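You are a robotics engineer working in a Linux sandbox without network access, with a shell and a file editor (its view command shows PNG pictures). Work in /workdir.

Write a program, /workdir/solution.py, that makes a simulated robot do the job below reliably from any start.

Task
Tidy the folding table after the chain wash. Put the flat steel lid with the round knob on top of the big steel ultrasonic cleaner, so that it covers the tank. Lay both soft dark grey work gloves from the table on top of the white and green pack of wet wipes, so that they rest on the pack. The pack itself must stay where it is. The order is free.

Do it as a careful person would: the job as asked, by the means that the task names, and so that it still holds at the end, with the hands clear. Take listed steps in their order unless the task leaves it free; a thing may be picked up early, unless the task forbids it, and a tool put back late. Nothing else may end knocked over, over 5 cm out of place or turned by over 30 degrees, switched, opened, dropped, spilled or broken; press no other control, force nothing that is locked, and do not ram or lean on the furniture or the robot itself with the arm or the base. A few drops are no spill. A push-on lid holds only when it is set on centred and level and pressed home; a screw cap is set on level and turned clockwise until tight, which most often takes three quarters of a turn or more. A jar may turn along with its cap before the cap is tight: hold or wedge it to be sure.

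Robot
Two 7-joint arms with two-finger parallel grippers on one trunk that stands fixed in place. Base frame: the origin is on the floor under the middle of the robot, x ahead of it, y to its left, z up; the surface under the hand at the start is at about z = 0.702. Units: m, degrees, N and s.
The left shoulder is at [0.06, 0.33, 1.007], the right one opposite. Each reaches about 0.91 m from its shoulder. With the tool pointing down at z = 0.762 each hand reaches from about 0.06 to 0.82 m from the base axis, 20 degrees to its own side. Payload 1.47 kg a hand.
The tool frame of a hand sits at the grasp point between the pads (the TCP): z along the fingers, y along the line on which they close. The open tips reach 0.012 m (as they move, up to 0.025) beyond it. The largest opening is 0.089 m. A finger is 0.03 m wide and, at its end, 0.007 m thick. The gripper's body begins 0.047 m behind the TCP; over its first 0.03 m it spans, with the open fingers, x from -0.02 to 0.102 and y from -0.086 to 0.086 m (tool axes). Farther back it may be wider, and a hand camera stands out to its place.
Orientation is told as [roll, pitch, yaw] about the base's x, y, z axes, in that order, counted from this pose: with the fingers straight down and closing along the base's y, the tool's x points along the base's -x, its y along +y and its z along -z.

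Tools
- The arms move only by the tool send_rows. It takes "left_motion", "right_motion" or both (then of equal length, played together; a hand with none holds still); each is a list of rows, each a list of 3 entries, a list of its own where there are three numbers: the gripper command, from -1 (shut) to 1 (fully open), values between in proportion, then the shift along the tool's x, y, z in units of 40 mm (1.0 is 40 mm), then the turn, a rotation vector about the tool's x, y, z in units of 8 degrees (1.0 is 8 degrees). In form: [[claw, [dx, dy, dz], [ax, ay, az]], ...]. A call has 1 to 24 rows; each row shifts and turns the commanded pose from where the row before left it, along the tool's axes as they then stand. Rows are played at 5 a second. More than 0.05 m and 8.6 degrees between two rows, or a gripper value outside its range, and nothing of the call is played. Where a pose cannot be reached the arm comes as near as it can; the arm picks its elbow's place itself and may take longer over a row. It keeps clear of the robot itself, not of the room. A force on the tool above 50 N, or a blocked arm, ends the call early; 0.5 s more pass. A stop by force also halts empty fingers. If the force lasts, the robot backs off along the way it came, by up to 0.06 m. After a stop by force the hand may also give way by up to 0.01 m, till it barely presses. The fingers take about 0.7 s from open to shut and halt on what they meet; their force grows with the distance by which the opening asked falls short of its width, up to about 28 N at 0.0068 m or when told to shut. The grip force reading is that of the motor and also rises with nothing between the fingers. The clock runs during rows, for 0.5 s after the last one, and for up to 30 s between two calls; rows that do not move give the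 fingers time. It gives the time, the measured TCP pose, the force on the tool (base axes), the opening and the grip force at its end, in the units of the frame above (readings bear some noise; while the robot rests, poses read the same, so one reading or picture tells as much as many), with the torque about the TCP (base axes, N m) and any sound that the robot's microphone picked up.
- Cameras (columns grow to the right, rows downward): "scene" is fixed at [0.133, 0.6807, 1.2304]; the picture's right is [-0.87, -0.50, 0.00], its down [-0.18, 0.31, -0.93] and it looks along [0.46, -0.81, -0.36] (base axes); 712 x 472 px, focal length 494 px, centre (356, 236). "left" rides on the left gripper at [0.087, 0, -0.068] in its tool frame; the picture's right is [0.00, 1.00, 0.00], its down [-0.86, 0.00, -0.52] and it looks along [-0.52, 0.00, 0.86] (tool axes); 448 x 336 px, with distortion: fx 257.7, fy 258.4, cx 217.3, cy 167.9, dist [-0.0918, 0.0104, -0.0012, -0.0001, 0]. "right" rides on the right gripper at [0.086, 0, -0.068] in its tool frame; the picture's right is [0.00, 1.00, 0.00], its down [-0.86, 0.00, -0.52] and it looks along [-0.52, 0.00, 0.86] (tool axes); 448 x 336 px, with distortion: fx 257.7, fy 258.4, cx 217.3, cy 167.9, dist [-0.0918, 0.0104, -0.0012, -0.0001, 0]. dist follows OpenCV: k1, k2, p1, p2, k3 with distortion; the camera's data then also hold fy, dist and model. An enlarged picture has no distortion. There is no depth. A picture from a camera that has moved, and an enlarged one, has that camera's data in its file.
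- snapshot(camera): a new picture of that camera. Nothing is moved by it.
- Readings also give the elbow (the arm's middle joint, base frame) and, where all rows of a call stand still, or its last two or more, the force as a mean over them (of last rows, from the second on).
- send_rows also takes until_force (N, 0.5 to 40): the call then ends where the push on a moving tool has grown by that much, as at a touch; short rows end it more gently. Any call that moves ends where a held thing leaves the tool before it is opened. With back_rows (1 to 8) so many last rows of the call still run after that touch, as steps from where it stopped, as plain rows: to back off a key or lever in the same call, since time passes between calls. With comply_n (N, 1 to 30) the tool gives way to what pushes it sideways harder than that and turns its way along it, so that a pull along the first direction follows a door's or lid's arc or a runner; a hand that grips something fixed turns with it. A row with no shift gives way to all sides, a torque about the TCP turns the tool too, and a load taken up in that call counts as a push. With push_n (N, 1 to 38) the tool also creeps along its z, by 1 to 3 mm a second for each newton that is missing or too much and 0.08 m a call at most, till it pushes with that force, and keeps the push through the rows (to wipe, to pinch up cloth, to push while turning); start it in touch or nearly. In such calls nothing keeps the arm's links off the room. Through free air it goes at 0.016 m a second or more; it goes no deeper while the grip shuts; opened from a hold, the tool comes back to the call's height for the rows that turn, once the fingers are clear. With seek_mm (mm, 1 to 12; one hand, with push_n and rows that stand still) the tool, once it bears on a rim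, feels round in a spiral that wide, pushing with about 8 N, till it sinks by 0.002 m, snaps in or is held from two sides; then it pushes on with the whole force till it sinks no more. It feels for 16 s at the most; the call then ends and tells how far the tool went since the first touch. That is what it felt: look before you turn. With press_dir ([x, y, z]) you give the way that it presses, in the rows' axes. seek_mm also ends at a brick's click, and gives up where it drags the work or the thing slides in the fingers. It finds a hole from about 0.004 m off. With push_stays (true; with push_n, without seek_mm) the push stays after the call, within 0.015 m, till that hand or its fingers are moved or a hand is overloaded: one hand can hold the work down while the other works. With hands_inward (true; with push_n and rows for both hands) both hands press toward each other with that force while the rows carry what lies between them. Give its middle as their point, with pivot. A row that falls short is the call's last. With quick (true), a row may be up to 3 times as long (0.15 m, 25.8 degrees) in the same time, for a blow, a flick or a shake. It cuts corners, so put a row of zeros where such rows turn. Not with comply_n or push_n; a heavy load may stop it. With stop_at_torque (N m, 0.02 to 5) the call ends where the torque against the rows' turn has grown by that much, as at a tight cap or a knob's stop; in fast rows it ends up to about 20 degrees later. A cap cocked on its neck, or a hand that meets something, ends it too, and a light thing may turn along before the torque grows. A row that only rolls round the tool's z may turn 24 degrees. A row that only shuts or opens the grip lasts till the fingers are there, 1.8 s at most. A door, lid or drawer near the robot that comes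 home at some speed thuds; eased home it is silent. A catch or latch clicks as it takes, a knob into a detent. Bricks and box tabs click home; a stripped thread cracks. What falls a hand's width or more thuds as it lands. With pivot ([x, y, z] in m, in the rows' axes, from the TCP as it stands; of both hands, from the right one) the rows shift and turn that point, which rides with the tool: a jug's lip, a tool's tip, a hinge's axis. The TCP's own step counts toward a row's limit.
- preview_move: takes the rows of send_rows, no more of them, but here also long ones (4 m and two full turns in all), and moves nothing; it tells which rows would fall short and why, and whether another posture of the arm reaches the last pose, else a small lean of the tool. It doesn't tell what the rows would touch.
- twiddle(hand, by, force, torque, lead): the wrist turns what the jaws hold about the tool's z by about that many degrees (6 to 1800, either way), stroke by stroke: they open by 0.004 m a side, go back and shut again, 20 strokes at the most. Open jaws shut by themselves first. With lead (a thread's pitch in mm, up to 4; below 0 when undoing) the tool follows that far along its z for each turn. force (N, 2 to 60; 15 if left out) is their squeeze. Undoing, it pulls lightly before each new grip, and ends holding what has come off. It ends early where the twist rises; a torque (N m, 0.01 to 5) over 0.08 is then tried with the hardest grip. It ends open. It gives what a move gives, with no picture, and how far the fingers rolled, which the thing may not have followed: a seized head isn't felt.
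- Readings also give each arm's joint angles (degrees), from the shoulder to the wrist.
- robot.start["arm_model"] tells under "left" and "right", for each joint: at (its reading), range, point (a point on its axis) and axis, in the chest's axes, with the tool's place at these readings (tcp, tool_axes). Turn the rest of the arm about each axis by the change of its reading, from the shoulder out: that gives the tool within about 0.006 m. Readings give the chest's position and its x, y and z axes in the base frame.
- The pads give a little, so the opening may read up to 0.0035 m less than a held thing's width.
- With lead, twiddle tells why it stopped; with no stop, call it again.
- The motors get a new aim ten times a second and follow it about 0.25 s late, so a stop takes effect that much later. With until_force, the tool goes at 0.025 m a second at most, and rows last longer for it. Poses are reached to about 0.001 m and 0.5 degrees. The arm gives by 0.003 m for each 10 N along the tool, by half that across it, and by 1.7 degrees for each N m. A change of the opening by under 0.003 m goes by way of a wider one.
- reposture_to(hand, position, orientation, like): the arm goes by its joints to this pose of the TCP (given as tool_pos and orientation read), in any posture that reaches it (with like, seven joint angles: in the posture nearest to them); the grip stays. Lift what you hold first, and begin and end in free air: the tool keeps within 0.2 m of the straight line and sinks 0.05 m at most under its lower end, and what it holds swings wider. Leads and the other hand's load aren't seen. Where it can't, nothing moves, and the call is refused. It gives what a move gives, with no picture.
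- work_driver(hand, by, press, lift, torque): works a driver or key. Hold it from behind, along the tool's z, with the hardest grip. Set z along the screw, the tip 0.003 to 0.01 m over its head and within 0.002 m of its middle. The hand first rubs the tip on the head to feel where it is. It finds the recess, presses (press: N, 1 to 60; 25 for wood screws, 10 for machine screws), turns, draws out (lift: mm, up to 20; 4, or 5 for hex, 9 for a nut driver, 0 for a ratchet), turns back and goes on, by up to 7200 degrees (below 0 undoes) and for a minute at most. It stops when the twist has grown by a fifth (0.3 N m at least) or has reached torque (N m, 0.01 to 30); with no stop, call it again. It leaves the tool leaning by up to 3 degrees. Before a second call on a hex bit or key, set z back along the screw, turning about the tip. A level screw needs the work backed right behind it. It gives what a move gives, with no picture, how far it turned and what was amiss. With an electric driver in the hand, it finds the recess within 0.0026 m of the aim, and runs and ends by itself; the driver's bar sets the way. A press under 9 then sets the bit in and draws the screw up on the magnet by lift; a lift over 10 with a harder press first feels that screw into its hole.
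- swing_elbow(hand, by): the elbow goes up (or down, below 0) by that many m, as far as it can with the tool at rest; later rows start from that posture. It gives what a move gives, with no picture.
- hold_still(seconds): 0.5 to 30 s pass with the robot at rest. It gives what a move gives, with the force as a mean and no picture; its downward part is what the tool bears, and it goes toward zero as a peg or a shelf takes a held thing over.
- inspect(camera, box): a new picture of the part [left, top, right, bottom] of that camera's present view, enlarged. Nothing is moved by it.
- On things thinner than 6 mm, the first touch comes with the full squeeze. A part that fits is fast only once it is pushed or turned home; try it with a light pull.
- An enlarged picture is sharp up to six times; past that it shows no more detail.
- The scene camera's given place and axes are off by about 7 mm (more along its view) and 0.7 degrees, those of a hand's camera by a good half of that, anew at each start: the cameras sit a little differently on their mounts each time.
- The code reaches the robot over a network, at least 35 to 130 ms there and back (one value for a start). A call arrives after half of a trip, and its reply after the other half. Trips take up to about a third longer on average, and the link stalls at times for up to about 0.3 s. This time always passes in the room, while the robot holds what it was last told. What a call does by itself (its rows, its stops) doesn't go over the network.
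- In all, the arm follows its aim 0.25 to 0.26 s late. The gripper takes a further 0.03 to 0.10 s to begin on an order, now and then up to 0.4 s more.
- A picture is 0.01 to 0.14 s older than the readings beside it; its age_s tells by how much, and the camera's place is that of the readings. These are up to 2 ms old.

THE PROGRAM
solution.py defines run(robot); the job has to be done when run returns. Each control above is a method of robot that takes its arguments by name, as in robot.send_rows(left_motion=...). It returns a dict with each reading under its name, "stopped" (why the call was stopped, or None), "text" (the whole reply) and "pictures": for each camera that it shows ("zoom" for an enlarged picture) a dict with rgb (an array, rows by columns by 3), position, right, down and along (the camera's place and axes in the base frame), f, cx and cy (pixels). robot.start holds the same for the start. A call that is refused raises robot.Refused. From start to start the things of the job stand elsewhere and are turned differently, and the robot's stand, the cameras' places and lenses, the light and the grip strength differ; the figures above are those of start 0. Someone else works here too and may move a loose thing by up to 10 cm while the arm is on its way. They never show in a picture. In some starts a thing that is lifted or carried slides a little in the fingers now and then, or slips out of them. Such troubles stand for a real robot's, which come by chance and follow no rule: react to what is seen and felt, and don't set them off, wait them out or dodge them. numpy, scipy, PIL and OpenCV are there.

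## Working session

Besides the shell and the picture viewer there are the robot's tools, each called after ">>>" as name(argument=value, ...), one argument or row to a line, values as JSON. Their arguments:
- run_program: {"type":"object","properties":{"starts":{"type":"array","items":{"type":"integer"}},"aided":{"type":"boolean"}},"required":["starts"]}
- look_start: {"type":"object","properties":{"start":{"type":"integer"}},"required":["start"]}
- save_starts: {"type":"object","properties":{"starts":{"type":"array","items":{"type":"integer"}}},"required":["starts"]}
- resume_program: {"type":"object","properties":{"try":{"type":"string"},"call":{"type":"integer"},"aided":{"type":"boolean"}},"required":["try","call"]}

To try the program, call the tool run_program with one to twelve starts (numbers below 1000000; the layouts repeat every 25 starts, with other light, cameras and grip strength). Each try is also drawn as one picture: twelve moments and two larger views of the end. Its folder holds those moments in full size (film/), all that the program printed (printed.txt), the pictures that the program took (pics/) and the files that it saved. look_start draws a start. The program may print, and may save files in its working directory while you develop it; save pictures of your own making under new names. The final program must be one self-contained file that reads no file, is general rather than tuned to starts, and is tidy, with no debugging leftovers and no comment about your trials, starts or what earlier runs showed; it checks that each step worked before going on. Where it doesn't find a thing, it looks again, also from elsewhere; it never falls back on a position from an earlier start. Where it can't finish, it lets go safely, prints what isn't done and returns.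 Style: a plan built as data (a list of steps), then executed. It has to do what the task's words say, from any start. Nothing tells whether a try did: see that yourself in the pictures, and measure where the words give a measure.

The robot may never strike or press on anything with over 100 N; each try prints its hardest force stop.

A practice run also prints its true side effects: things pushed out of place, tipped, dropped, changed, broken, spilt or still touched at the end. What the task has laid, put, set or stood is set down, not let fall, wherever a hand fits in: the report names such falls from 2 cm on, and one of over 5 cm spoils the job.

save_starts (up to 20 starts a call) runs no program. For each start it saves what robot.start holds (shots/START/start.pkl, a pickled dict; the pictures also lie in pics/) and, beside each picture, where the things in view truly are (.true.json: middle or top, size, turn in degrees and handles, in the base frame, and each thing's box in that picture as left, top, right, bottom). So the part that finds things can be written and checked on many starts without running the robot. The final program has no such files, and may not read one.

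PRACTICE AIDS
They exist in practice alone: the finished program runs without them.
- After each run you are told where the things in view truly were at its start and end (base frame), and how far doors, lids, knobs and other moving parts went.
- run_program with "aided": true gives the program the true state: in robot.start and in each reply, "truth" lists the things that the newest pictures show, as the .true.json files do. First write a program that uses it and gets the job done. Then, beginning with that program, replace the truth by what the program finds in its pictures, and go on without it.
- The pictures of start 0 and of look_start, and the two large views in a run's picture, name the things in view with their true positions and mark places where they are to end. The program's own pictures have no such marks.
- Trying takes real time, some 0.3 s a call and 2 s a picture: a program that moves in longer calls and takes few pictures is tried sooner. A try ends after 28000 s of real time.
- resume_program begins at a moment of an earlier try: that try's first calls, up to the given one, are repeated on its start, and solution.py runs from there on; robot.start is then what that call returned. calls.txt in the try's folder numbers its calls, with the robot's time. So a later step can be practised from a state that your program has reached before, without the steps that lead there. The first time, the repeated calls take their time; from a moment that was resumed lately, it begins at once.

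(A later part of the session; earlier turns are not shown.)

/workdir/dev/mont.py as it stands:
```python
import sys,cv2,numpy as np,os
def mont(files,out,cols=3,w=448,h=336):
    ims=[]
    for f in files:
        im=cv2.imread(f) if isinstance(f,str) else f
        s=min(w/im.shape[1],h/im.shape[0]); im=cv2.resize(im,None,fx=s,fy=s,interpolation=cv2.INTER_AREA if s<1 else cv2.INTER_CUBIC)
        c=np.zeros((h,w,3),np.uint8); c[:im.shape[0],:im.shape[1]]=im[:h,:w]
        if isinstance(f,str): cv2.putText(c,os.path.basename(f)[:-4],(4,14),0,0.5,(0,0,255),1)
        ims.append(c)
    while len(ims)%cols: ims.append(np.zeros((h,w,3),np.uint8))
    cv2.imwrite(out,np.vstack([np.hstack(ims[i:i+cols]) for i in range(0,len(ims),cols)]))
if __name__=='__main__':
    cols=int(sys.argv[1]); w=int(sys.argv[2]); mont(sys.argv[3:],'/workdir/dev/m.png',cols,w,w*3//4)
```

>>> run_program(
  starts=[202,211,212,213,215,216,217,218,219,220,221,222],
)

```text
start 202: the program ran to its end; ended at 180 s after 95 calls; force stops 0; side effects: none; picture: runs/036_start202/film.png
truly, at the start (base frame, m): steel lid middle [0.449, -0.467, 0.716], turned 79.0 degrees; cleaner rim top [0.718, -0.061, 0.964], turned -88.0 degrees; work glove middle [0.506, 0.204, 0.726]; wet wipes pack middle [0.521, -0.047, 0.744], turned -88.0 degrees; work glove middle [0.501, 0.212, 0.71]; wire dipping basket middle [0.655, 0.209, 0.97], turned -90.0 degrees
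truly, at the end (base frame, m): steel lid middle [0.718, -0.061, 0.969], turned -178.0 degrees; cleaner rim top [0.718, -0.061, 0.964], turned -88.0 degrees; work glove middle [0.555, -0.051, 0.8]; wet wipes pack middle [0.521, -0.047, 0.744], turned -88.0 degrees; work glove middle [0.492, -0.062, 0.809]; wire dipping basket middle [0.655, 0.209, 0.97], turned -90.0 degrees
truly, parts that move: twenty-four chain link turns from 0 (shut) to 80 (open) degrees: -0 at the start, -0 to -0 on the way, -0 at the end; twenty-three chain link turns from 0 (shut) to 80 (open) degrees: 0 at the start, 0 to 0 on the way, 0 at the end; twenty-one chain link turns from 0 (shut) to 80 (open) degrees: 0 at the start, 0 to 0 on the way, 0 at the end; nineteen chain link turns from 0 (shut) to 80 (open) degrees: -0 at the start, -0 to -0 on the way, -0 at the end; three chain link turns from 0 (shut) to 80 (open) degrees: -0 at the start, -0 to -0 on the way, -0 at the end; five chain link turns from 0 (shut) to 80 (open) degrees: -0 at the start, -0 to -0 on the way, -0 at the end; seven chain link turns from 0 (shut) to 80 (open) degrees: -0 at the start, -0 to -0 on the way, -0 at the end; twenty-two chain link turns from 0 (shut) to 80 (open) degrees: 0 at the start, 0 to 0 on the way, 0 at the end
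The lid covers the tank and both gloves lie on the pack.

start 211: the program ran to its end; ended at 204 s after 101 calls; force stops 0; side effects: none; picture: runs/036_start211/film.png
truly, at the start (base frame, m): steel lid middle [0.608, -0.299, 0.716], turned -90.0 degrees; cleaner rim top [0.718, -0.011, 0.964], turned -88.0 degrees; work glove middle [0.506, 0.254, 0.726]; wet wipes pack middle [0.31, -0.069, 0.744], turned 90.0 degrees; work glove middle [0.501, 0.262, 0.71]; wipes flap middle [0.299, -0.061, 0.791], turned to -0.0 degrees (shut 0.0, open 150.0); wire dipping basket middle [0.655, 0.259, 0.97], turned -90.0 degrees; time button middle [0.635, -0.075, 0.802], slid to -0.0 (shut 0.0, open 0.002); run button middle [0.634, -0.038, 0.802], slid to -0.0 (shut 0.0, open 0.002); dome lid middle [0.655, 0.259, 0.833], turned -90.0 degrees; length of bicycle chain middle [0.456, -0.15, 0.705], turned 0.0 degrees; temperature button middle [0.632, 0.019, 0.802], slid to -0.0 (shut 0.0, open 0.002); three chain link middle [0.482, -0.15, 0.705], turned to -0.0 degrees (shut 0.0, open 80.0); twenty-four chain link middle [0.469, -0.197, 0.705], turned to -0.0 degrees (shut 0.0, open 80.0); heat button middle [0.631, 0.057, 0.802], slid to -0.0 (shut 0.0, open 0.002); twenty-three chain link middle [0.482, -0.197, 0.705], turned to 0.0 degrees (shut 0.0, open 80.0)
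truly, at the end (base frame, m): steel lid middle [0.718, -0.009, 0.969], turned 2.0 degrees; cleaner rim top [0.718, -0.011, 0.964], turned -88.0 degrees; work glove middle [0.272, -0.07, 0.8]; wet wipes pack middle [0.31, -0.069, 0.744], turned 90.0 degrees; work glove middle [0.336, -0.063, 0.81]; wire dipping basket middle [0.655, 0.259, 0.97], turned -90.0 degrees
truly, parts that move: wipes flap turns from 0 (shut) to 150 (open) degrees: -0 at the start, -0 to -0 on the way, -0 at the end; time button slides from 0 (shut) to 2 (open) mm: -0 at the start, -0 to -0 on the way, -0 at the end; run button slides from 0 (shut) to 2 (open) mm: -0 at the start, -0 to -0 on the way, -0 at the end; temperature button slides from 0 (shut) to 2 (open) mm: -0 at the start, -0 to -0 on the way, -0 at the end; three chain link turns from 0 (shut) to 80 (open) degrees: -0 at the start, -0 to -0 on the way, -0 at the end; twenty-four chain link turns from 0 (shut) to 80 (open) degrees: -0 at the start, -0 to -0 on the way, -0 at the end; heat button slides from 0 (shut) to 2 (open) mm: -0 at the start, -0 to -0 on the way, -0 at the end; twenty-three chain link turns from 0 (shut) to 80 (open) degrees: 0 at the start, 0 to 0 on the way, 0 at the end
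The lid covers the tank and both gloves lie on the pack.

start 212: the program ran to its end; ended at 200 s after 104 calls; force stops 0; side effects: none; picture: runs/036_start212/film.png
truly, at the start (base frame, m): steel lid middle [0.608, -0.35, 0.716], turned -90.0 degrees; cleaner rim top [0.718, -0.061, 0.964], turned -88.0 degrees; work glove middle [0.506, 0.204, 0.726]; wet wipes pack middle [0.393, -0.071, 0.744], turned -161.0 degrees; work glove middle [0.501, 0.212, 0.71]; wipes flap middle [0.389, -0.084, 0.791], turned to -0.0 degrees (shut 0.0, open 150.0); wire dipping basket middle [0.655, 0.209, 0.97], turned -90.0 degrees
truly, at the end (base frame, m): steel lid middle [0.718, -0.062, 0.969], turned 2.0 degrees; cleaner rim top [0.718, -0.061, 0.964], turned -88.0 degrees; work glove middle [0.402, -0.11, 0.8]; wet wipes pack middle [0.393, -0.071, 0.744], turned -161.0 degrees; work glove middle [0.377, -0.05, 0.809]; wire dipping basket middle [0.655, 0.209, 0.97], turned -90.0 degrees
truly, parts that move: wipes flap turns from 0 (shut) to 150 (open) degrees: -0 at the start, -0 to -0 on the way, -0 at the end; drain valve turns from 0 (shut) to 90 (open) degrees: -0 at the start, -0 to -0 on the way, 0 at the end; time button slides from 0 (shut) to 2 (open) mm: -0 at the start, -0 to -0 on the way, -0 at the end; run button slides from 0 (shut) to 2 (open) mm: -0 at the start, -0 to -0 on the way, -0 at the end; seventeen chain link turns from 0 (shut) to 80 (open) degrees: -0 at the start, -0 to -0 on the way, -0 at the end; nineteen chain link turns from 0 (shut) to 80 (open) degrees: -0 at the start, -0 to -0 on the way, -0 at the end; twenty-one chain link turns from 0 (shut) to 80 (open) degrees: 0 at the start, 0 to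 0 on the way, 0 at the end; twenty-three chain link turns from 0 (shut) to 80 (open) degrees: 0 at the start, 0 to 0 on the way, 0 at the end
The lid covers the tank and both gloves lie on the pack.

start 213: the program ran to its end; ended at 214 s after 111 calls; force stops 0; side effects: none; picture: runs/036_start213/film.png
truly, at the start (base frame, m): steel lid middle [0.658, -0.3, 0.716], turned -90.0 degrees; cleaner rim top [0.768, -0.011, 0.964], turned -88.0 degrees; work glove middle [0.556, 0.254, 0.726]; wet wipes pack middle [0.343, -0.016, 0.744], turned 98.0 degrees; work glove middle [0.551, 0.262, 0.71]; wipes flap middle [0.331, -0.01, 0.791], turned to -0.0 degrees (shut 0.0, open 150.0)
truly, at the end (base frame, m): steel lid middle [0.768, -0.013, 0.969], turned 2.0 degrees; cleaner rim top [0.768, -0.011, 0.964], turned -88.0 degrees; work glove middle [0.302, -0.025, 0.8]; wet wipes pack middle [0.343, -0.016, 0.744], turned 98.0 degrees; work glove middle [0.364, -0.003, 0.809]
truly, parts that move: wipes flap turns from 0 (shut) to 150 (open) degrees: -0 at the start, -0 to -0 on the way, -0 at the end; drain valve turns from 0 (shut) to 90 (open) degrees: -0 at the start, -0 to -0 on the way, 0 at the end; time button slides from 0 (shut) to 2 (open) mm: -0 at the start, -0 to -0 on the way, -0 at the end; run button slides from 0 (shut) to 2 (open) mm: -0 at the start, -0 to -0 on the way, -0 at the end; fifteen chain link turns from 0 (shut) to 80 (open) degrees: -0 at the start, -0 to -0 on the way, -0 at the end; seventeen chain link turns from 0 (shut) to 80 (open) degrees: -0 at the start, -0 to -0 on the way, -0 at the end; nineteen chain link turns from 0 (shut) to 80 (open) degrees: -0 at the start, -0 to -0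 on the way, -0 at the end; thirteen chain link turns from 0 (shut) to 80 (open) degrees: -0 at the start, -0 to -0 on the way, -0 at the end
The lid covers the tank and both gloves lie on the pack.

start 215: the program ran to its end; ended at 248 s after 124 calls; force stops 0; side effects: none; picture: runs/036_start215/film.png
truly, at the start (base frame, m): steel lid middle [0.488, -0.417, 0.716], turned -179.0 degrees; cleaner rim top [0.718, -0.061, 0.964], turned -88.0 degrees; work glove middle [0.506, 0.204, 0.726]; wet wipes pack middle [0.521, -0.047, 0.744], turned -88.0 degrees; work glove middle [0.501, 0.212, 0.71]; wipes flap middle [0.532, -0.055, 0.791], turned to -0.0 degrees (shut 0.0, open 150.0); wire dipping basket middle [0.655, 0.209, 0.97], turned -90.0 degrees; time button middle [0.635, -0.125, 0.802], slid to -0.0 (shut 0.0, open 0.002); run button middle [0.634, -0.088, 0.802], slid to -0.0 (shut 0.0, open 0.002); length of bicycle chain middle [0.456, -0.2, 0.705], turned 0.0 degrees; temperature button middle [0.632, -0.031, 0.802], slid to -0.0 (shut 0.0, open 0.002); three chain link middle [0.482, -0.2, 0.705], turned to -0.0 degrees (shut 0.0, open 80.0); twenty-four chain link middle [0.469, -0.247, 0.705], turned to -0.0 degrees (shut 0.0, open 80.0)
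truly, at the end (base frame, m): steel lid middle [0.718, -0.061, 0.969], turned -178.0 degrees; cleaner rim top [0.718, -0.061, 0.964], turned -88.0 degrees; work glove middle [0.556, -0.046, 0.8]; wet wipes pack middle [0.521, -0.047, 0.744], turned -88.0 degrees; work glove middle [0.493, -0.06, 0.81]; wire dipping basket middle [0.655, 0.209, 0.97], turned -90.0 degrees
truly, parts that move: wipes flap turns from 0 (shut) to 150 (open) degrees: -0 at the start, -0 to -0 on the way, -0 at the end; time button slides from 0 (shut) to 2 (open) mm: -0 at the start, -0 to -0 on the way, -0 at the end; run button slides from 0 (shut) to 2 (open) mm: -0 at the start, -0 to -0 on the way, -0 at the end; temperature button slides from 0 (shut) to 2 (open) mm: -0 at the start, -0 to -0 on the way, -0 at the end; three chain link turns from 0 (shut) to 80 (open) degrees: -0 at the start, -0 to -0 on the way, -0 at the end; twenty-four chain link turns from 0 (shut) to 80 (open) degrees: -0 at the start, -0 to -0 on the way, -0 at the end; twenty-three chain link turns from 0 (shut) to 80 (open) degrees: 0 at the start, 0 to 0 on the way, 0 at the end; twenty-one chain link turns from 0 (shut) to 80 (open) degrees: 0 at the start, 0 to 0 on the way, 0 at the end
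lay both gloves on the pack: the cuff has not arched up between the fingers
lay both gloves on the pack: the cuff has not arched up between the fingers
The lid covers the tank and both gloves lie on the pack.

start 216: the program ran to its end; ended at 198 s after 106 calls; force stops 0; side effects: none; picture: runs/036_start216/film.png
truly, at the start (base frame, m): steel lid middle [0.426, -0.455, 0.716], turned -129.0 degrees; cleaner rim top [0.718, -0.061, 0.964], turned -88.0 degrees; work glove middle [0.506, 0.204, 0.726]; wet wipes pack middle [0.459, -0.049, 0.744], turned -34.0 degrees; work glove middle [0.501, 0.212, 0.71]; wire dipping basket middle [0.655, 0.209, 0.97], turned -90.0 degrees; wipes flap middle [0.472, -0.044, 0.791], turned to -0.0 degrees (shut 0.0, open 150.0)
truly, at the end (base frame, m): steel lid middle [0.718, -0.062, 0.969], turned -178.0 degrees; cleaner rim top [0.718, -0.061, 0.964], turned -88.0 degrees; work glove middle [0.439, -0.086, 0.799]; wet wipes pack middle [0.459, -0.049, 0.744], turned -34.0 degrees; work glove middle [0.465, -0.026, 0.809]; wire dipping basket middle [0.655, 0.209, 0.97], turned -90.0 degrees
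truly, parts that move: wipes flap turns from 0 (shut) to 150 (open) degrees: -0 at the start, -0 to -0 on the way, -0 at the end; twenty-four chain link turns from 0 (shut) to 80 (open) degrees: -0 at the start, -0 to -0 on the way, -0 at the end; twenty-three chain link turns from 0 (shut) to 80 (open) degrees: 0 at the start, 0 to 0 on the way, 0 at the end; twenty-one chain link turns from 0 (shut) to 80 (open) degrees: 0 at the start, 0 to 0 on the way, 0 at the end; nineteen chain link turns from 0 (shut) to 80 (open) degrees: -0 at the start, -0 to -0 on the way, -0 at the end; seventeen chain link turns from 0 (shut) to 80 (open) degrees: -0 at the start, -0 to -0 on the way, -0 at the end; three chain link turns from 0 (shut) to 80 (open) degrees: -0 at the start, -0 to -0 on the way, -0 at the end; five chain link turns from 0 (shut) to 80 (open) degrees: -0 at the start, -0 to -0 on the way, -0 at the end
The lid covers the tank and both gloves lie on the pack.

start 217: the program ran to its end; ended at 196 s after 104 calls; force stops 0; side effects: none; picture: runs/036_start217/film.png
truly, at the start (base frame, m): steel lid middle [0.494, -0.34, 0.716], turned 92.0 degrees; cleaner rim top [0.718, 0.039, 0.964], turned -88.0 degrees; work glove middle [0.506, 0.304, 0.726]; wet wipes pack middle [0.422, 0.049, 0.744], turned 176.0 degrees; work glove middle [0.501, 0.312, 0.71]; wire dipping basket middle [0.655, 0.309, 0.97], turned -90.0 degrees; wipes flap middle [0.413, 0.039, 0.791], turned to -0.0 degrees (shut 0.0, open 150.0); dome lid middle [0.655, 0.309, 0.833], turned -90.0 degrees; hotter button middle [0.597, 0.224, 0.765], slid to -0.0 (shut 0.0, open 0.002); melter power button middle [0.572, 0.251, 0.735], slid to -0.0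 (shut 0.0, open 0.002); length of bicycle chain middle [0.456, -0.1, 0.705], turned 0.0 degrees; time button middle [0.635, -0.025, 0.802], slid to -0.0 (shut 0.0, open 0.002); twenty-four chain link middle [0.469, -0.147, 0.705], turned to -0.0 degrees (shut 0.0, open 80.0); heat button middle [0.631, 0.107, 0.802], slid to -0.0 (shut 0.0, open 0.002); twenty-three chain link middle [0.482, -0.147, 0.705], turned to 0.0 degrees (shut 0.0, open 80.0); three chain link middle [0.482, -0.1, 0.705], turned to -0.0 degrees (shut 0.0, open 80.0)
truly, at the end (base frame, m): steel lid middle [0.719, 0.038, 0.969], turned -178.0 degrees; cleaner rim top [0.718, 0.039, 0.964], turned -88.0 degrees; work glove middle [0.418, 0.014, 0.8]; wet wipes pack middle [0.422, 0.049, 0.744], turned 176.0 degrees; work glove middle [0.415, 0.078, 0.81]; wire dipping basket middle [0.655, 0.309, 0.97], turned -90.0 degrees
truly, parts that move: wipes flap turns from 0 (shut) to 150 (open) degrees: -0 at the start, -0 to -0 on the way, -0 at the end; hotter button slides from 0 (shut) to 2 (open) mm: -0 at the start, -0 to -0 on the way, -0 at the end; melter power button slides from 0 (shut) to 2 (open) mm: -0 at the start, -0 to -0 on the way, -0 at the end; time button slides from 0 (shut) to 2 (open) mm: -0 at the start, -0 to -0 on the way, -0 at the end; twenty-four chain link turns from 0 (shut) to 80 (open) degrees: -0 at the start, -0 to -0 on the way, -0 at the end; heat button slides from 0 (shut) to 2 (open) mm: -0 at the start, -0 to -0 on the way, -0 at the end; twenty-three chain link turns from 0 (shut) to 80 (open) degrees: 0 at the start, 0 to 0 on the way, 0 at the end; three chain link turns from 0 (shut) to 80 (open) degrees: -0 at the start, -0 to -0 on the way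, -0 at the end
put the lid on the cleaner: the lid is not where it was
The lid covers the tank and both gloves lie on the pack.

start 218: the program ran to its end; ended at 468 s after 241 calls; force stops 0; side effects: none; picture: runs/036_start218/film.png
truly, at the start (base frame, m): steel lid middle [0.608, -0.35, 0.716], turned -90.0 degrees; cleaner rim top [0.718, -0.061, 0.964], turned -88.0 degrees; work glove middle [0.506, 0.204, 0.726]; wet wipes pack middle [0.355, -0.091, 0.744], turned 6.0 degrees; work glove middle [0.501, 0.212, 0.71]; wipes flap middle [0.362, -0.079, 0.791], turned to -0.0 degrees (shut 0.0, open 150.0); wire dipping basket middle [0.655, 0.209, 0.97], turned -90.0 degrees; length of bicycle chain middle [0.456, -0.2, 0.705], turned 0.0 degrees; time button middle [0.635, -0.125, 0.802], slid to -0.0 (shut 0.0, open 0.002); three chain link middle [0.482, -0.2, 0.705], turned to -0.0 degrees (shut 0.0, open 80.0); twenty-four chain link middle [0.469, -0.247, 0.705], turned to -0.0 degrees (shut 0.0, open 80.0); run button middle [0.634, -0.088, 0.802], slid to -0.0 (shut 0.0, open 0.002); twenty-three chain link middle [0.482, -0.247, 0.705], turned to 0.0 degrees (shut 0.0, open 80.0); dome lid middle [0.655, 0.209, 0.833], turned -90.0 degrees; five chain link middle [0.507, -0.2, 0.705], turned to -0.0 degrees (shut 0.0, open 80.0); twenty-one chain link middle [0.507, -0.248, 0.705], turned to 0.0 degrees (shut 0.0, open 80.0)
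truly, at the end (base frame, m): steel lid middle [0.628, -0.326, 0.716], turned -90.0 degrees; cleaner rim top [0.718, -0.061, 0.964], turned -88.0 degrees; work glove middle [0.364, -0.124, 0.799]; wet wipes pack middle [0.355, -0.091, 0.744], turned 6.0 degrees; work glove middle [0.347, -0.063, 0.81]; wire dipping basket middle [0.655, 0.209, 0.97], turned -90.0 degrees
truly, parts that move: wipes flap turns from 0 (shut) to 150 (open) degrees: -0 at the start, -0 to -0 on the way, -0 at the end; time button slides from 0 (shut) to 2 (open) mm: -0 at the start, -0 to -0 on the way, -0 at the end; three chain link turns from 0 (shut) to 80 (open) degrees: -0 at the start, -0 to -0 on the way, -0 at the end; twenty-four chain link turns from 0 (shut) to 80 (open) degrees: -0 at the start, -0 to -0 on the way, -0 at the end; run button slides from 0 (shut) to 2 (open) mm: -0 at the start, -0 to -0 on the way, -0 at the end; twenty-three chain link turns from 0 (shut) to 80 (open) degrees: 0 at the start, 0 to 0 on the way, 0 at the end; five chain link turns from 0 (shut) to 80 (open) degrees: -0 at the start, -0 to -0 on the way, -0 at the end; twenty-one chain link turns from 0 (shut) to 80 (open) degrees: 0 at the start, 0 to 0 on the way, 0 at the end
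calibrate the right camera: the views of the lid do not agree
calibrate the right camera: the views of the lid do not agree
calibrate the right camera: the views of the lid do not agree
put the lid on the cleaner: the fingers are not round the knob
put the lid on the cleaner: the lid has shifted too far in the fingers
put the lid on the cleaner: the lid has shifted too far in the fingers
put the lid on the cleaner: the fingers are not round the knob
put the lid on the cleaner: the lid has shifted too far in the fingers
put the lid on the cleaner: the right hand fell short of its goal
put the lid on the cleaner: while letting go, the right hand fell short of its goal
put the lid on the cleaner: while letting go, the right hand fell short of its goal
put the lid on the cleaner: a move was refused: row 1 steps farther than a row can; nothing moved
calibrate the left camera: the left camera does not see the cleaner where the right one did
calibrate the left camera: the left camera does not see the cleaner where the right one did
leave the lid on the cleaner: the right hand fell short of its goal
leave the lid on the cleaner: while letting go, the right hand fell short of its goal
leave the lid on the cleaner: while letting go, the right hand fell short of its goal
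leave the lid on the cleaner: a move was refused: row 1 steps farther than a row can; nothing moved
leave the lid on the cleaner: the lid is not where it was
Not done: calibrate the right camera; put the lid on the cleaner; calibrate the left camera; leave the lid on the cleaner

start 219: the program ran to its end; ended at 203 s after 105 calls; force stops 0; side effects: none; picture: runs/036_start219/film.png
truly, at the start (base frame, m): steel lid middle [0.45, -0.452, 0.716], turned 168.0 degrees; cleaner rim top [0.718, -0.061, 0.964], turned -88.0 degrees; work glove middle [0.506, 0.204, 0.726]; wet wipes pack middle [0.521, -0.047, 0.744], turned -88.0 degrees; work glove middle [0.501, 0.212, 0.71]; wire dipping basket middle [0.655, 0.209, 0.97], turned -90.0 degrees; wipes flap middle [0.532, -0.055, 0.791], turned to -0.0 degrees (shut 0.0, open 150.0); dome lid middle [0.655, 0.209, 0.833], turned -90.0 degrees
truly, at the end (base frame, m): steel lid middle [0.717, -0.062, 0.969], turned -178.0 degrees; cleaner rim top [0.718, -0.061, 0.964], turned -88.0 degrees; work glove middle [0.551, -0.049, 0.8]; wet wipes pack middle [0.521, -0.047, 0.744], turned -88.0 degrees; work glove middle [0.49, -0.057, 0.81]; wire dipping basket middle [0.655, 0.209, 0.97], turned -90.0 degrees
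truly, parts that move: wipes flap turns from 0 (shut) to 150 (open) degrees: -0 at the start, -0 to -0 on the way, -0 at the end; twenty-four chain link turns from 0 (shut) to 80 (open) degrees: -0 at the start, -0 to -0 on the way, -0 at the end; twenty-three chain link turns from 0 (shut) to 80 (open) degrees: 0 at the start, 0 to 0 on the way, 0 at the end; twenty-one chain link turns from 0 (shut) to 80 (open) degrees: 0 at the start, 0 to 0 on the way, 0 at the end; nineteen chain link turns from 0 (shut) to 80 (open) degrees: -0 at the start, -0 to -0 on the way, -0 at the end; seventeen chain link turns from 0 (shut) to 80 (open) degrees: -0 at the start, -0 to -0 on the way, -0 at the end; three chain link turns from 0 (shut) to 80 (open) degrees: -0 at the start, -0 to -0 on the way, -0 at the end; fifteen chain link turns from 0 (shut) to 80 (open) degrees: -0 at the start, -0 to -0 on the way, -0 at the end
The lid covers the tank and both gloves lie on the pack.

start 220: the program ran to its end; ended at 191 s after 95 calls; force stops 0; side effects: none; picture: runs/036_start220/film.png
truly, at the start (base frame, m): steel lid middle [0.508, -0.421, 0.716], turned 110.0 degrees; cleaner rim top [0.718, -0.061, 0.964], turned -88.0 degrees; work glove middle [0.506, 0.204, 0.726]; wet wipes pack middle [0.471, -0.021, 0.744], turned -2.0 degrees; work glove middle [0.501, 0.212, 0.71]; wipes flap middle [0.479, -0.011, 0.791], turned to -0.0 degrees (shut 0.0, open 150.0); time button middle [0.635, -0.125, 0.802], slid to -0.0 (shut 0.0, open 0.002); wire dipping basket middle [0.655, 0.209, 0.97], turned -90.0 degrees; run button middle [0.634, -0.088, 0.802], slid to -0.0 (shut 0.0, open 0.002); temperature button middle [0.632, -0.031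, 0.802], slid to -0.0 (shut 0.0, open 0.002); length of bicycle chain middle [0.456, -0.2, 0.705], turned 0.0 degrees; three chain link middle [0.482, -0.2, 0.705], turned to -0.0 degrees (shut 0.0, open 80.0); heat button middle [0.631, 0.007, 0.802], slid to -0.0 (shut 0.0, open 0.002); twenty-four chain link middle [0.469, -0.247, 0.705], turned to -0.0 degrees (shut 0.0, open 80.0); five chain link middle [0.507, -0.2, 0.705], turned to -0.0 degrees (shut 0.0, open 80.0); twenty-three chain link middle [0.482, -0.247, 0.705], turned to 0.0 degrees (shut 0.0, open 80.0)
truly, at the end (base frame, m): steel lid middle [0.718, -0.06, 0.969], turned -178.0 degrees; cleaner rim top [0.718, -0.061, 0.964], turned -88.0 degrees; work glove middle [0.474, -0.058, 0.799]; wet wipes pack middle [0.471, -0.021, 0.744], turned -2.0 degrees; work glove middle [0.465, 0.005, 0.81]; wire dipping basket middle [0.655, 0.209, 0.97], turned -90.0 degrees
truly, parts that move: wipes flap turns from 0 (shut) to 150 (open) degrees: -0 at the start, -0 to -0 on the way, -0 at the end; time button slides from 0 (shut) to 2 (open) mm: -0 at the start, -0 to -0 on the way, -0 at the end; run button slides from 0 (shut) to 2 (open) mm: -0 at the start, -0 to -0 on the way, -0 at the end; temperature button slides from 0 (shut) to 2 (open) mm: -0 at the start, -0 to -0 on the way, -0 at the end; three chain link turns from 0 (shut) to 80 (open) degrees: -0 at the start, -0 to -0 on the way, -0 at the end; heat button slides from 0 (shut) to 2 (open) mm: -0 at the start, -0 to -0 on the way, -0 at the end; twenty-four chain link turns from 0 (shut) to 80 (open) degrees: -0 at the start, -0 to -0 on the way, -0 at the end; five chain link turns from 0 (shut) to 80 (open) degrees: -0 at the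 start, -0 to -0 on the way, -0 at the end
The lid covers the tank and both gloves lie on the pack.

start 221: the program ran to its end; ended at 185 s after 104 calls; force stops 0; side effects: none; picture: runs/036_start221/film.png
truly, at the start (base frame, m): steel lid middle [0.608, -0.35, 0.716], turned -90.0 degrees; cleaner rim top [0.718, -0.061, 0.964], turned -88.0 degrees; work glove middle [0.506, 0.204, 0.726]; wet wipes pack middle [0.349, -0.052, 0.744], turned -162.0 degrees; work glove middle [0.501, 0.212, 0.71]; wire dipping basket middle [0.655, 0.209, 0.97], turned -90.0 degrees; wipes flap middle [0.345, -0.065, 0.791], turned to -0.0 degrees (shut 0.0, open 150.0); dome lid middle [0.655, 0.209, 0.833], turned -90.0 degrees; heat button middle [0.631, 0.007, 0.802], slid to -0.0 (shut 0.0, open 0.002); temperature button middle [0.632, -0.031, 0.802], slid to -0.0 (shut 0.0, open 0.002)
truly, at the end (base frame, m): steel lid middle [0.718, -0.061, 0.969], turned 2.0 degrees; cleaner rim top [0.718, -0.061, 0.964], turned -88.0 degrees; work glove middle [0.363, -0.086, 0.8]; wet wipes pack middle [0.349, -0.052, 0.744], turned -162.0 degrees; work glove middle [0.33, -0.03, 0.81]; wire dipping basket middle [0.655, 0.209, 0.97], turned -90.0 degrees
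truly, parts that move: wipes flap turns from 0 (shut) to 150 (open) degrees: -0 at the start, -0 to -0 on the way, -0 at the end; heat button slides from 0 (shut) to 2 (open) mm: -0 at the start, -0 to -0 on the way, -0 at the end; temperature button slides from 0 (shut) to 2 (open) mm: -0 at the start, -0 to -0 on the way, -0 at the end; drain valve turns from 0 (shut) to 90 (open) degrees: -0 at the start, -0 to -0 on the way, -0 at the end; time button slides from 0 (shut) to 2 (open) mm: -0 at the start, -0 to -0 on the way, -0 at the end; run button slides from 0 (shut) to 2 (open) mm: -0 at the start, -0 to -0 on the way, -0 at the end; fifteen chain link turns from 0 (shut) to 80 (open) degrees: -0 at the start, -0 to -0 on the way, -0 at the end; seventeen chain link turns from 0 (shut) to 80 (open) degrees: -0 at the start, -0 to -0 on the way, -0 at the end
The lid covers the tank and both gloves lie on the pack.

start 222: the program ran to its end; ended at 341 s after 170 calls; force stops 0; side effects: none; picture: runs/036_start222/film.png
truly, at the start (base frame, m): steel lid middle [0.413, -0.376, 0.716], turned 92.0 degrees; cleaner rim top [0.718, 0.039, 0.964], turned -88.0 degrees; work glove middle [0.506, 0.304, 0.726]; wet wipes pack middle [0.336, 0.112, 0.744], turned 85.0 degrees; work glove middle [0.501, 0.312, 0.71]; wipes flap middle [0.326, 0.121, 0.791], turned to -0.0 degrees (shut 0.0, open 150.0); wire dipping basket middle [0.655, 0.309, 0.97], turned -90.0 degrees
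truly, at the end (base frame, m): steel lid middle [0.718, 0.041, 0.969], turned -178.0 degrees; cleaner rim top [0.718, 0.039, 0.964], turned -88.0 degrees; work glove middle [0.373, 0.109, 0.799]; wet wipes pack middle [0.336, 0.112, 0.744], turned 85.0 degrees; work glove middle [0.307, 0.11, 0.809]; wire dipping basket middle [0.655, 0.309, 0.97], turned -90.0 degrees; wipes flap middle [0.326, 0.121, 0.791], turned to -0.0 degrees (shut 0.0, open 150.0)
truly, parts that move: wipes flap turns from 0 (shut) to 150 (open) degrees: -0 at the start, -0 to -0 on the way, -0 at the end; twenty-four chain link turns from 0 (shut) to 80 (open) degrees: -0 at the start, -0 to -0 on the way, -0 at the end; twenty-three chain link turns from 0 (shut) to 80 (open) degrees: 0 at the start, 0 to 0 on the way, 0 at the end; twenty-one chain link turns from 0 (shut) to 80 (open) degrees: 0 at the start, 0 to 0 on the way, 0 at the end; nineteen chain link turns from 0 (shut) to 80 (open) degrees: -0 at the start, -0 to -0 on the way, -0 at the end; seventeen chain link turns from 0 (shut) to 80 (open) degrees: -0 at the start, -0 to -0 on the way, -0 at the end; three chain link turns from 0 (shut) to 80 (open) degrees: -0 at the start, -0 to -0 on the way, -0 at the end; five chain link turns from 0 (shut) to 80 (open) degrees: -0 at the start, -0 to -0 on the way, -0 at the end
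lay both gloves on the pack: the cuff has not arched up between the fingers
lay both gloves on the pack: the cuff has not arched up between the fingers
lay both gloves on the pack: the cuff has not arched up between the fingers
The lid covers the tank and both gloves lie on the pack.
```

```bash
cd /workdir; grep -vE "look_at|pic " runs/036_start218/log.txt | cut -c1-190 | head -90; ls runs/036_start218 | head -30
```

```text
STEP find_pack pack=([354.0, -86.3, 792.0], 6.0, 0.0)
  park>travel 24 t 6.8 [331.8, 378.0, 1131.6] [0.0, 13.9, 166.4] F [-0.5, 0.0, 0.2] w 0.0889  
  park>travel 2 t 7.8 [332.3, 400.5, 1129.7] [0.2, 14.8, 179.6] F [0.4, 0.5, 0.1] w 0.0889  
TROUBLE calibrate_right_camera the views of the lid do not agree
  recover 2 t 21.4 [533.6, -303.6, 1050.9] [-0.3, 30.2, 149.7] F [0.8, -0.6, -0.7] w 0.0889  
STEP recover
TROUBLE calibrate_right_camera the views of the lid do not agree
  recover 3 t 37.8 [510.2, -284.8, 1050.8] [0.1, 30.5, 150.0] F [0.2, -0.6, 0.9] w 0.0889  
STEP recover
TROUBLE calibrate_right_camera the views of the lid do not agree
  recover 3 t 54.4 [510.6, -285.5, 1049.4] [-0.1, 30.0, 150.1] F [0.5, -0.5, 0.3] w 0.0889  
STEP recover
STEP find_cleaner rim=([699.0, -66.6, 964.1], 92.1, 0.0)
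STEP lid_is_seated lid=None False
STEP find_lid lid=([596.7, -341.9, 696.6], 0.0, 0.4)
STEP choose_knob_grip [([-3.6, 1.7, 28.0], -25.0, 16.0), ([699.0, -66.6, 965.1], 92.1, 0.0)]
  grasp_lid>travel 6 t 75.2 [592.2, -344.5, 784.9] [0.8, 15.9, 155.2] F [-0.1, 0.7, -0.3] w 0.0548  
  grasp_lid 2 t 76.5 [596.4, -335.8, 759.5] [-0.1, 16.1, 154.6] F [-0.1, 0.7, -0.1] w 0.0548  
  grasp_lid 12 t 79.6 [597.1, -332.2, 730.0] [0.4, 16.2, 155.3] F [0.0, 0.1, 0.5] w 0.0548 stopped in row 12 (right hand): the force on the tool changed by as much as was asked; the 
TROUBLE grasp_lid the fingers are not round the knob
  recover 6 t 83.8 [596.1, -332.3, 849.5] [0.4, 16.3, 155.3] F [-0.5, -0.5, 0.5] w 0.0548  
STEP recover
STEP lid_is_seated lid=([600.2, -338.3, 698.0], 0.1, 0.3) False
STEP find_lid lid=([596.1, -342.1, 696.4], 0.0, 0.3)
STEP choose_knob_grip [([-3.6, 1.7, 28.0], -25.0, 16.0), ([699.0, -66.6, 965.1], 92.1, 0.0)]
  grasp_lid>travel 6 t 88.7 [591.6, -337.5, 790.4] [0.7, 16.2, 155.4] F [0.5, 0.6, 0.0] w 0.0546  
  grasp_lid 2 t 89.9 [597.7, -337.4, 759.1] [0.2, 16.1, 155.1] F [0.5, -0.3, 0.7] w 0.0546  
  grasp_lid 12 t 93.1 [599.1, -334.4, 729.9] [0.1, 16.1, 155.2] F [0.3, -1.8, 1.3] w 0.0546 stopped in row 12 (right hand): the force on the tool changed by as much as was asked; the 
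  grasp_lid 4 t 95.2 [600.5, -334.1, 735.6] [-0.1, 16.3, 154.8] F [-1.9, -0.1, 10.3] w 0.0237  
STEP grasp_lid lid=([600.5, -337.9, 698.1], 0.1, 0.2)
  carry_lid 3 t 96.4 [597.7, -334.0, 770.0] [0.0, 15.7, 154.8] F [0.0, -0.1, -3.3] w 0.0237  
TROUBLE carry_lid the lid has shifted too far in the fingers
  recover 1 t 100.9 [600.1, -334.5, 770.0] [-0.1, 16.4, 154.9] F [-0.1, -0.6, -3.6] w 0.0237  
  recover 11 t 103.7 [600.6, -334.6, 738.5] [-0.1, 16.5, 154.9] F [0.4, 0.4, -3.0] w 0.0237  
  recover 5 t 105.9 [601.1, -334.9, 738.3] [-0.2, 16.6, 154.8] F [-0.8, 0.4, -0.2] w 0.0552  
  recover 6 t 107.7 [600.9, -334.4, 858.2] [-0.2, 16.6, 154.8] F [0.7, -0.4, -0.5] w 0.0552  
STEP recover
STEP lid_is_seated lid=([600.5, -337.9, 698.1], 0.1, 0.2) False
STEP find_lid lid=([604.5, -334.2, 696.9], -0.1, 0.3)
STEP choose_knob_grip [([-3.6, 1.7, 28.0], -25.0, 16.0), ([699.0, -66.6, 965.1], 92.1, 0.0)]
  grasp_lid>travel 6 t 126.3 [601.9, -336.7, 785.9] [0.5, 16.1, 155.0] F [0.2, 0.0, -0.2] w 0.0548  
  grasp_lid 2 t 127.6 [606.3, -326.3, 760.1] [-0.1, 16.1, 154.9] F [-0.4, 0.0, 0.4] w 0.0548  
  grasp_lid 12 t 130.8 [604.6, -326.8, 729.8] [-0.1, 16.1, 154.9] F [-1.0, 0.3, 0.1] w 0.0548 stopped in row 12 (right hand): the force on the tool changed by as much as was asked; the 
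  grasp_lid 4 t 132.9 [606.2, -326.9, 735.4] [0.0, 16.6, 154.9] F [-2.2, -0.1, 10.9] w 0.0234  
STEP grasp_lid lid=([608.9, -330.0, 698.0], -0.0, 0.2)
  carry_lid 3 t 134.1 [603.9, -326.6, 770.1] [0.1, 16.1, 154.9] F [0.0, 0.6, -2.9] w 0.0234  
TROUBLE carry_lid the lid has shifted too far in the fingers
  recover 1 t 138.7 [606.8, -326.9, 770.2] [-0.1, 16.6, 154.8] F [-0.3, 0.3, -2.7] w 0.0234  
  recover 11 t 141.5 [606.2, -326.2, 737.6] [-0.1, 16.6, 154.8] F [0.1, -0.3, -3.1] w 0.0234  
  recover 5 t 143.5 [606.7, -326.4, 738.6] [-0.1, 16.7, 154.8] F [0.3, -0.1, 0.9] w 0.0553  
  recover 6 t 145.3 [606.3, -326.4, 857.0] [0.4, 16.5, 155.0] F [-0.7, -0.3, 0.0] w 0.0553  
STEP recover
STEP lid_is_seated lid=([608.9, -330.0, 698.0], -0.0, 0.2) False
STEP find_lid lid=([609.7, -325.7, 696.5], -0.1, 0.4)
STEP choose_knob_grip [([-3.8, 1.4, 28.0], -20.0, 18.0), ([699.0, -66.6, 965.1], 92.1, 0.0)]
  grasp_lid>travel 6 t 163.9 [606.9, -323.1, 781.4] [0.6, 18.1, 160.1] F [-0.2, -0.4, 0.9] w 0.0549  
  grasp_lid 2 t 165.2 [608.6, -320.2, 761.4] [0.1, 18.1, 160.1] F [-0.7, 0.2, 0.3] w 0.0549  
  grasp_lid 12 t 168.4 [606.7, -320.9, 730.0] [0.0, 18.0, 160.0] F [-0.1, 0.0, 0.3] w 0.0549 stopped in row 12 (right hand): the force on the tool changed by as much as was asked; the 
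TROUBLE grasp_lid the fingers are not round the knob
  recover 6 t 172.5 [610.2, -321.8, 850.3] [0.5, 18.2, 160.2] F [-0.1, -0.4, -0.8] w 0.0549  
STEP recover
STEP lid_is_seated lid=([613.3, -322.3, 697.8], 0.1, 0.3) False
STEP find_lid lid=([609.9, -325.7, 696.3], -0.1, 0.4)
STEP choose_knob_grip [([-3.8, 1.4, 28.0], -20.0, 18.0), ([699.0, -66.6, 965.1], 92.1, 0.0)]
  grasp_lid>travel 6 t 190.5 [607.7, -326.1, 786.4] [0.4, 17.8, 160.2] F [-0.5, -0.7, 0.1] w 0.055  
  grasp_lid 2 t 191.8 [609.2, -322.5, 760.8] [0.4, 18.3, 159.8] F [0.4, 0.0, 0.1] w 0.055  
  grasp_lid 12 t 194.8 [610.1, -320.4, 730.2] [0.1, 18.2, 160.1] F [0.4, -0.2, 0.3] w 0.055 stopped in row 12 (right hand): the force on the tool changed by as much as was asked; the 
  grasp_lid 4 t 197.0 [610.6, -319.5, 734.8] [0.1, 18.1, 160.0] F [-0.6, -0.4, 8.8] w 0.0237  
STEP grasp_lid lid=([613.2, -322.5, 697.7], 0.0, 0.3)
  carry_lid 3 t 198.2 [609.5, -318.3, 771.1] [0.2, 17.7, 160.0] F [0.8, 0.4, -2.7] w 0.0237  
TROUBLE carry_lid the lid has shifted too far in the fingers
  recover 1 t 202.6 [611.1, -319.1, 770.9] [0.1, 18.1, 160.0] F [0.0, 0.2, -3.0] w 0.0237  
  recover 12 t 205.6 [610.2, -319.8, 736.9] [0.2, 18.1, 160.0] F [0.6, -0.4, -3.4] w 0.0237  
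  recover 5 t 207.6 [610.5, -319.9, 736.7] [0.1, 18.2, 160.0] F [0.6, -0.1, -0.6] w 0.055  
  recover 6 t 209.4 [608.1, -318.0, 857.0] [0.0, 18.3, 160.1] F [0.1, 1.3, -0.8] w 0.055  
STEP recover
STEP lid_is_seated lid=([613.2, -322.5, 697.7], 0.0, 0.3) False
STEP find_lid lid=([615.7, -318.5, 696.6], -0.0, 0.1)
STEP choose_knob_grip [([2.3, -3.3, 28.0], 125.0, 16.0), ([699.0, -66.6, 965.1], -87.9, 0.0)]
  grasp_lid>travel 24 t 230.5 [546.1, -322.3, 786.0] [-0.2, 16.1, -55.1] F [0.1, -0.3, 0.2] w 0.055  
  grasp_lid>travel 3 t 231.7 [596.5, -322.9, 786.5] [0.2, 15.5, -55.4] F [-0.5, 0.6, 0.0] w 0.055  
TROUBLE grasp_lid the right hand fell short of its goal
  recover 6 t 235.2 [594.0, -322.6, 855.2] [0.6, 15.1, -55.3] F [0.4, 0.4, 0.2] w 0.055  
TROUBLE recover the right hand fell short of its goal
  recover 6 t 238.3 [592.0, -324.2, 875.2] [0.9, 15.0, -55.3] F [-0.2, -0.4, 0.8] w 0.055  
TROUBLE recover the right hand fell short of its goal
TROUBLE lid_is_seated a move was refused: row 1 steps farther than a row can; nothing moved
  recover 6 t 247.0 [372.2, -217.1, 979.8] [-0.1, 40.8, -159.3] F [0.0, -0.6, 0.7] w 0.089  
STEP recover
STEP lid_is_seated lid=([615.7, -318.5, 696.6], -0.0, 0.1) False
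calls.txt
film
film.png
log.txt
pics
printed.txt
solution.py
v01_find_pack.pkl
v02_calibrate_right_camera.pkl
v03_calibrate_right_camera.pkl
v04_calibrate_right_camera.pkl
v05_calibrate_right_camera.pkl
v06_calibrate_right_camera.pkl
v07_calibrate_right_camera.pkl
v08_calibrate_right_camera.pkl
v09_calibrate_right_camera.pkl
v10_calibrate_right_camera.pkl
v11_calibrate_right_camera.pkl
v12_calibrate_right_camera.pkl
v13_calibrate_right_camera.pkl
v14_find_cleaner.pkl
v15_find_cleaner.pkl
v16_find_cleaner.pkl
v17_find_lid.pkl
v18_find_lid.pkl
v19_find_lid.pkl
v20_grasp_lid.pkl
v21_grasp_lid.pkl
v22_find_lid.pkl
v23_find_lid.pkl
```

```bash
cd /workdir/dev; cat load.py vm.py; python vm.py 4 448 $(ls /workdir/runs/036_start218/v0[2-9]*.pkl)
```

```text
import pickle,glob,sys,json,cv2,numpy as np
sys.path.insert(0,'/workdir/dev')
from mont import mont
def RR(rpy):
    from scipy.spatial.transform import Rotation
    return Rotation.from_euler('xyz',rpy,degrees=True).as_matrix()@np.diag([-1.,1.,-1.])
def ld(M,f,mount=None):
    d=pickle.load(open(f,'rb')); h=d['cam']; r=d['read']
    v=M.View(d['pic'],M.Pose(np.array(r[h+'_tool_pos']),RR(r[h+'_orientation'])),r[h+'_gripper_width'],d.get('mount',np.zeros(6)) if mount is None else mount)
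    v.truth=d.get('truth',[]); v.tag=d['tag']; v.read=r; v.cam=h; v.file=f
    return v
def tr(v,name): return [t for t in v.truth if t['name']==name]
def draw(v,edges=None,pose=None,s=2):
    im=v.rgb[:,:,::-1].astype(np.uint8).copy(); im[v.clear==0]=im[v.clear==0]//2+np.array([60,0,0],np.uint8)
    im=cv2.resize(im,None,fx=s,fy=s,interpolation=cv2.INTER_CUBIC)
    if edges is not None:
        for u in v.pixels(pose.out(edges[:,:3])):
            cv2.circle(im,tuple(((u+.5)*s-.5).round().astype(int).tolist()),1,(0,0,255),-1)
    return im
import sys,pickle,cv2,os
sys.path.insert(0,'/workdir/dev')
from mont import mont
ims=[]
for f in sys.argv[3:]:
    im=pickle.load(open(f,'rb'))['pic']['rgb'][:,:,::-1].copy()
    cv2.putText(im,f.split('start',1)[1][:-4],(4,14),0,0.5,(0,0,255),1); ims.append(im)
w=int(sys.argv[2]); mont(ims,'/workdir/dev/m.png',int(sys.argv[1]),w,w*3//4)
```

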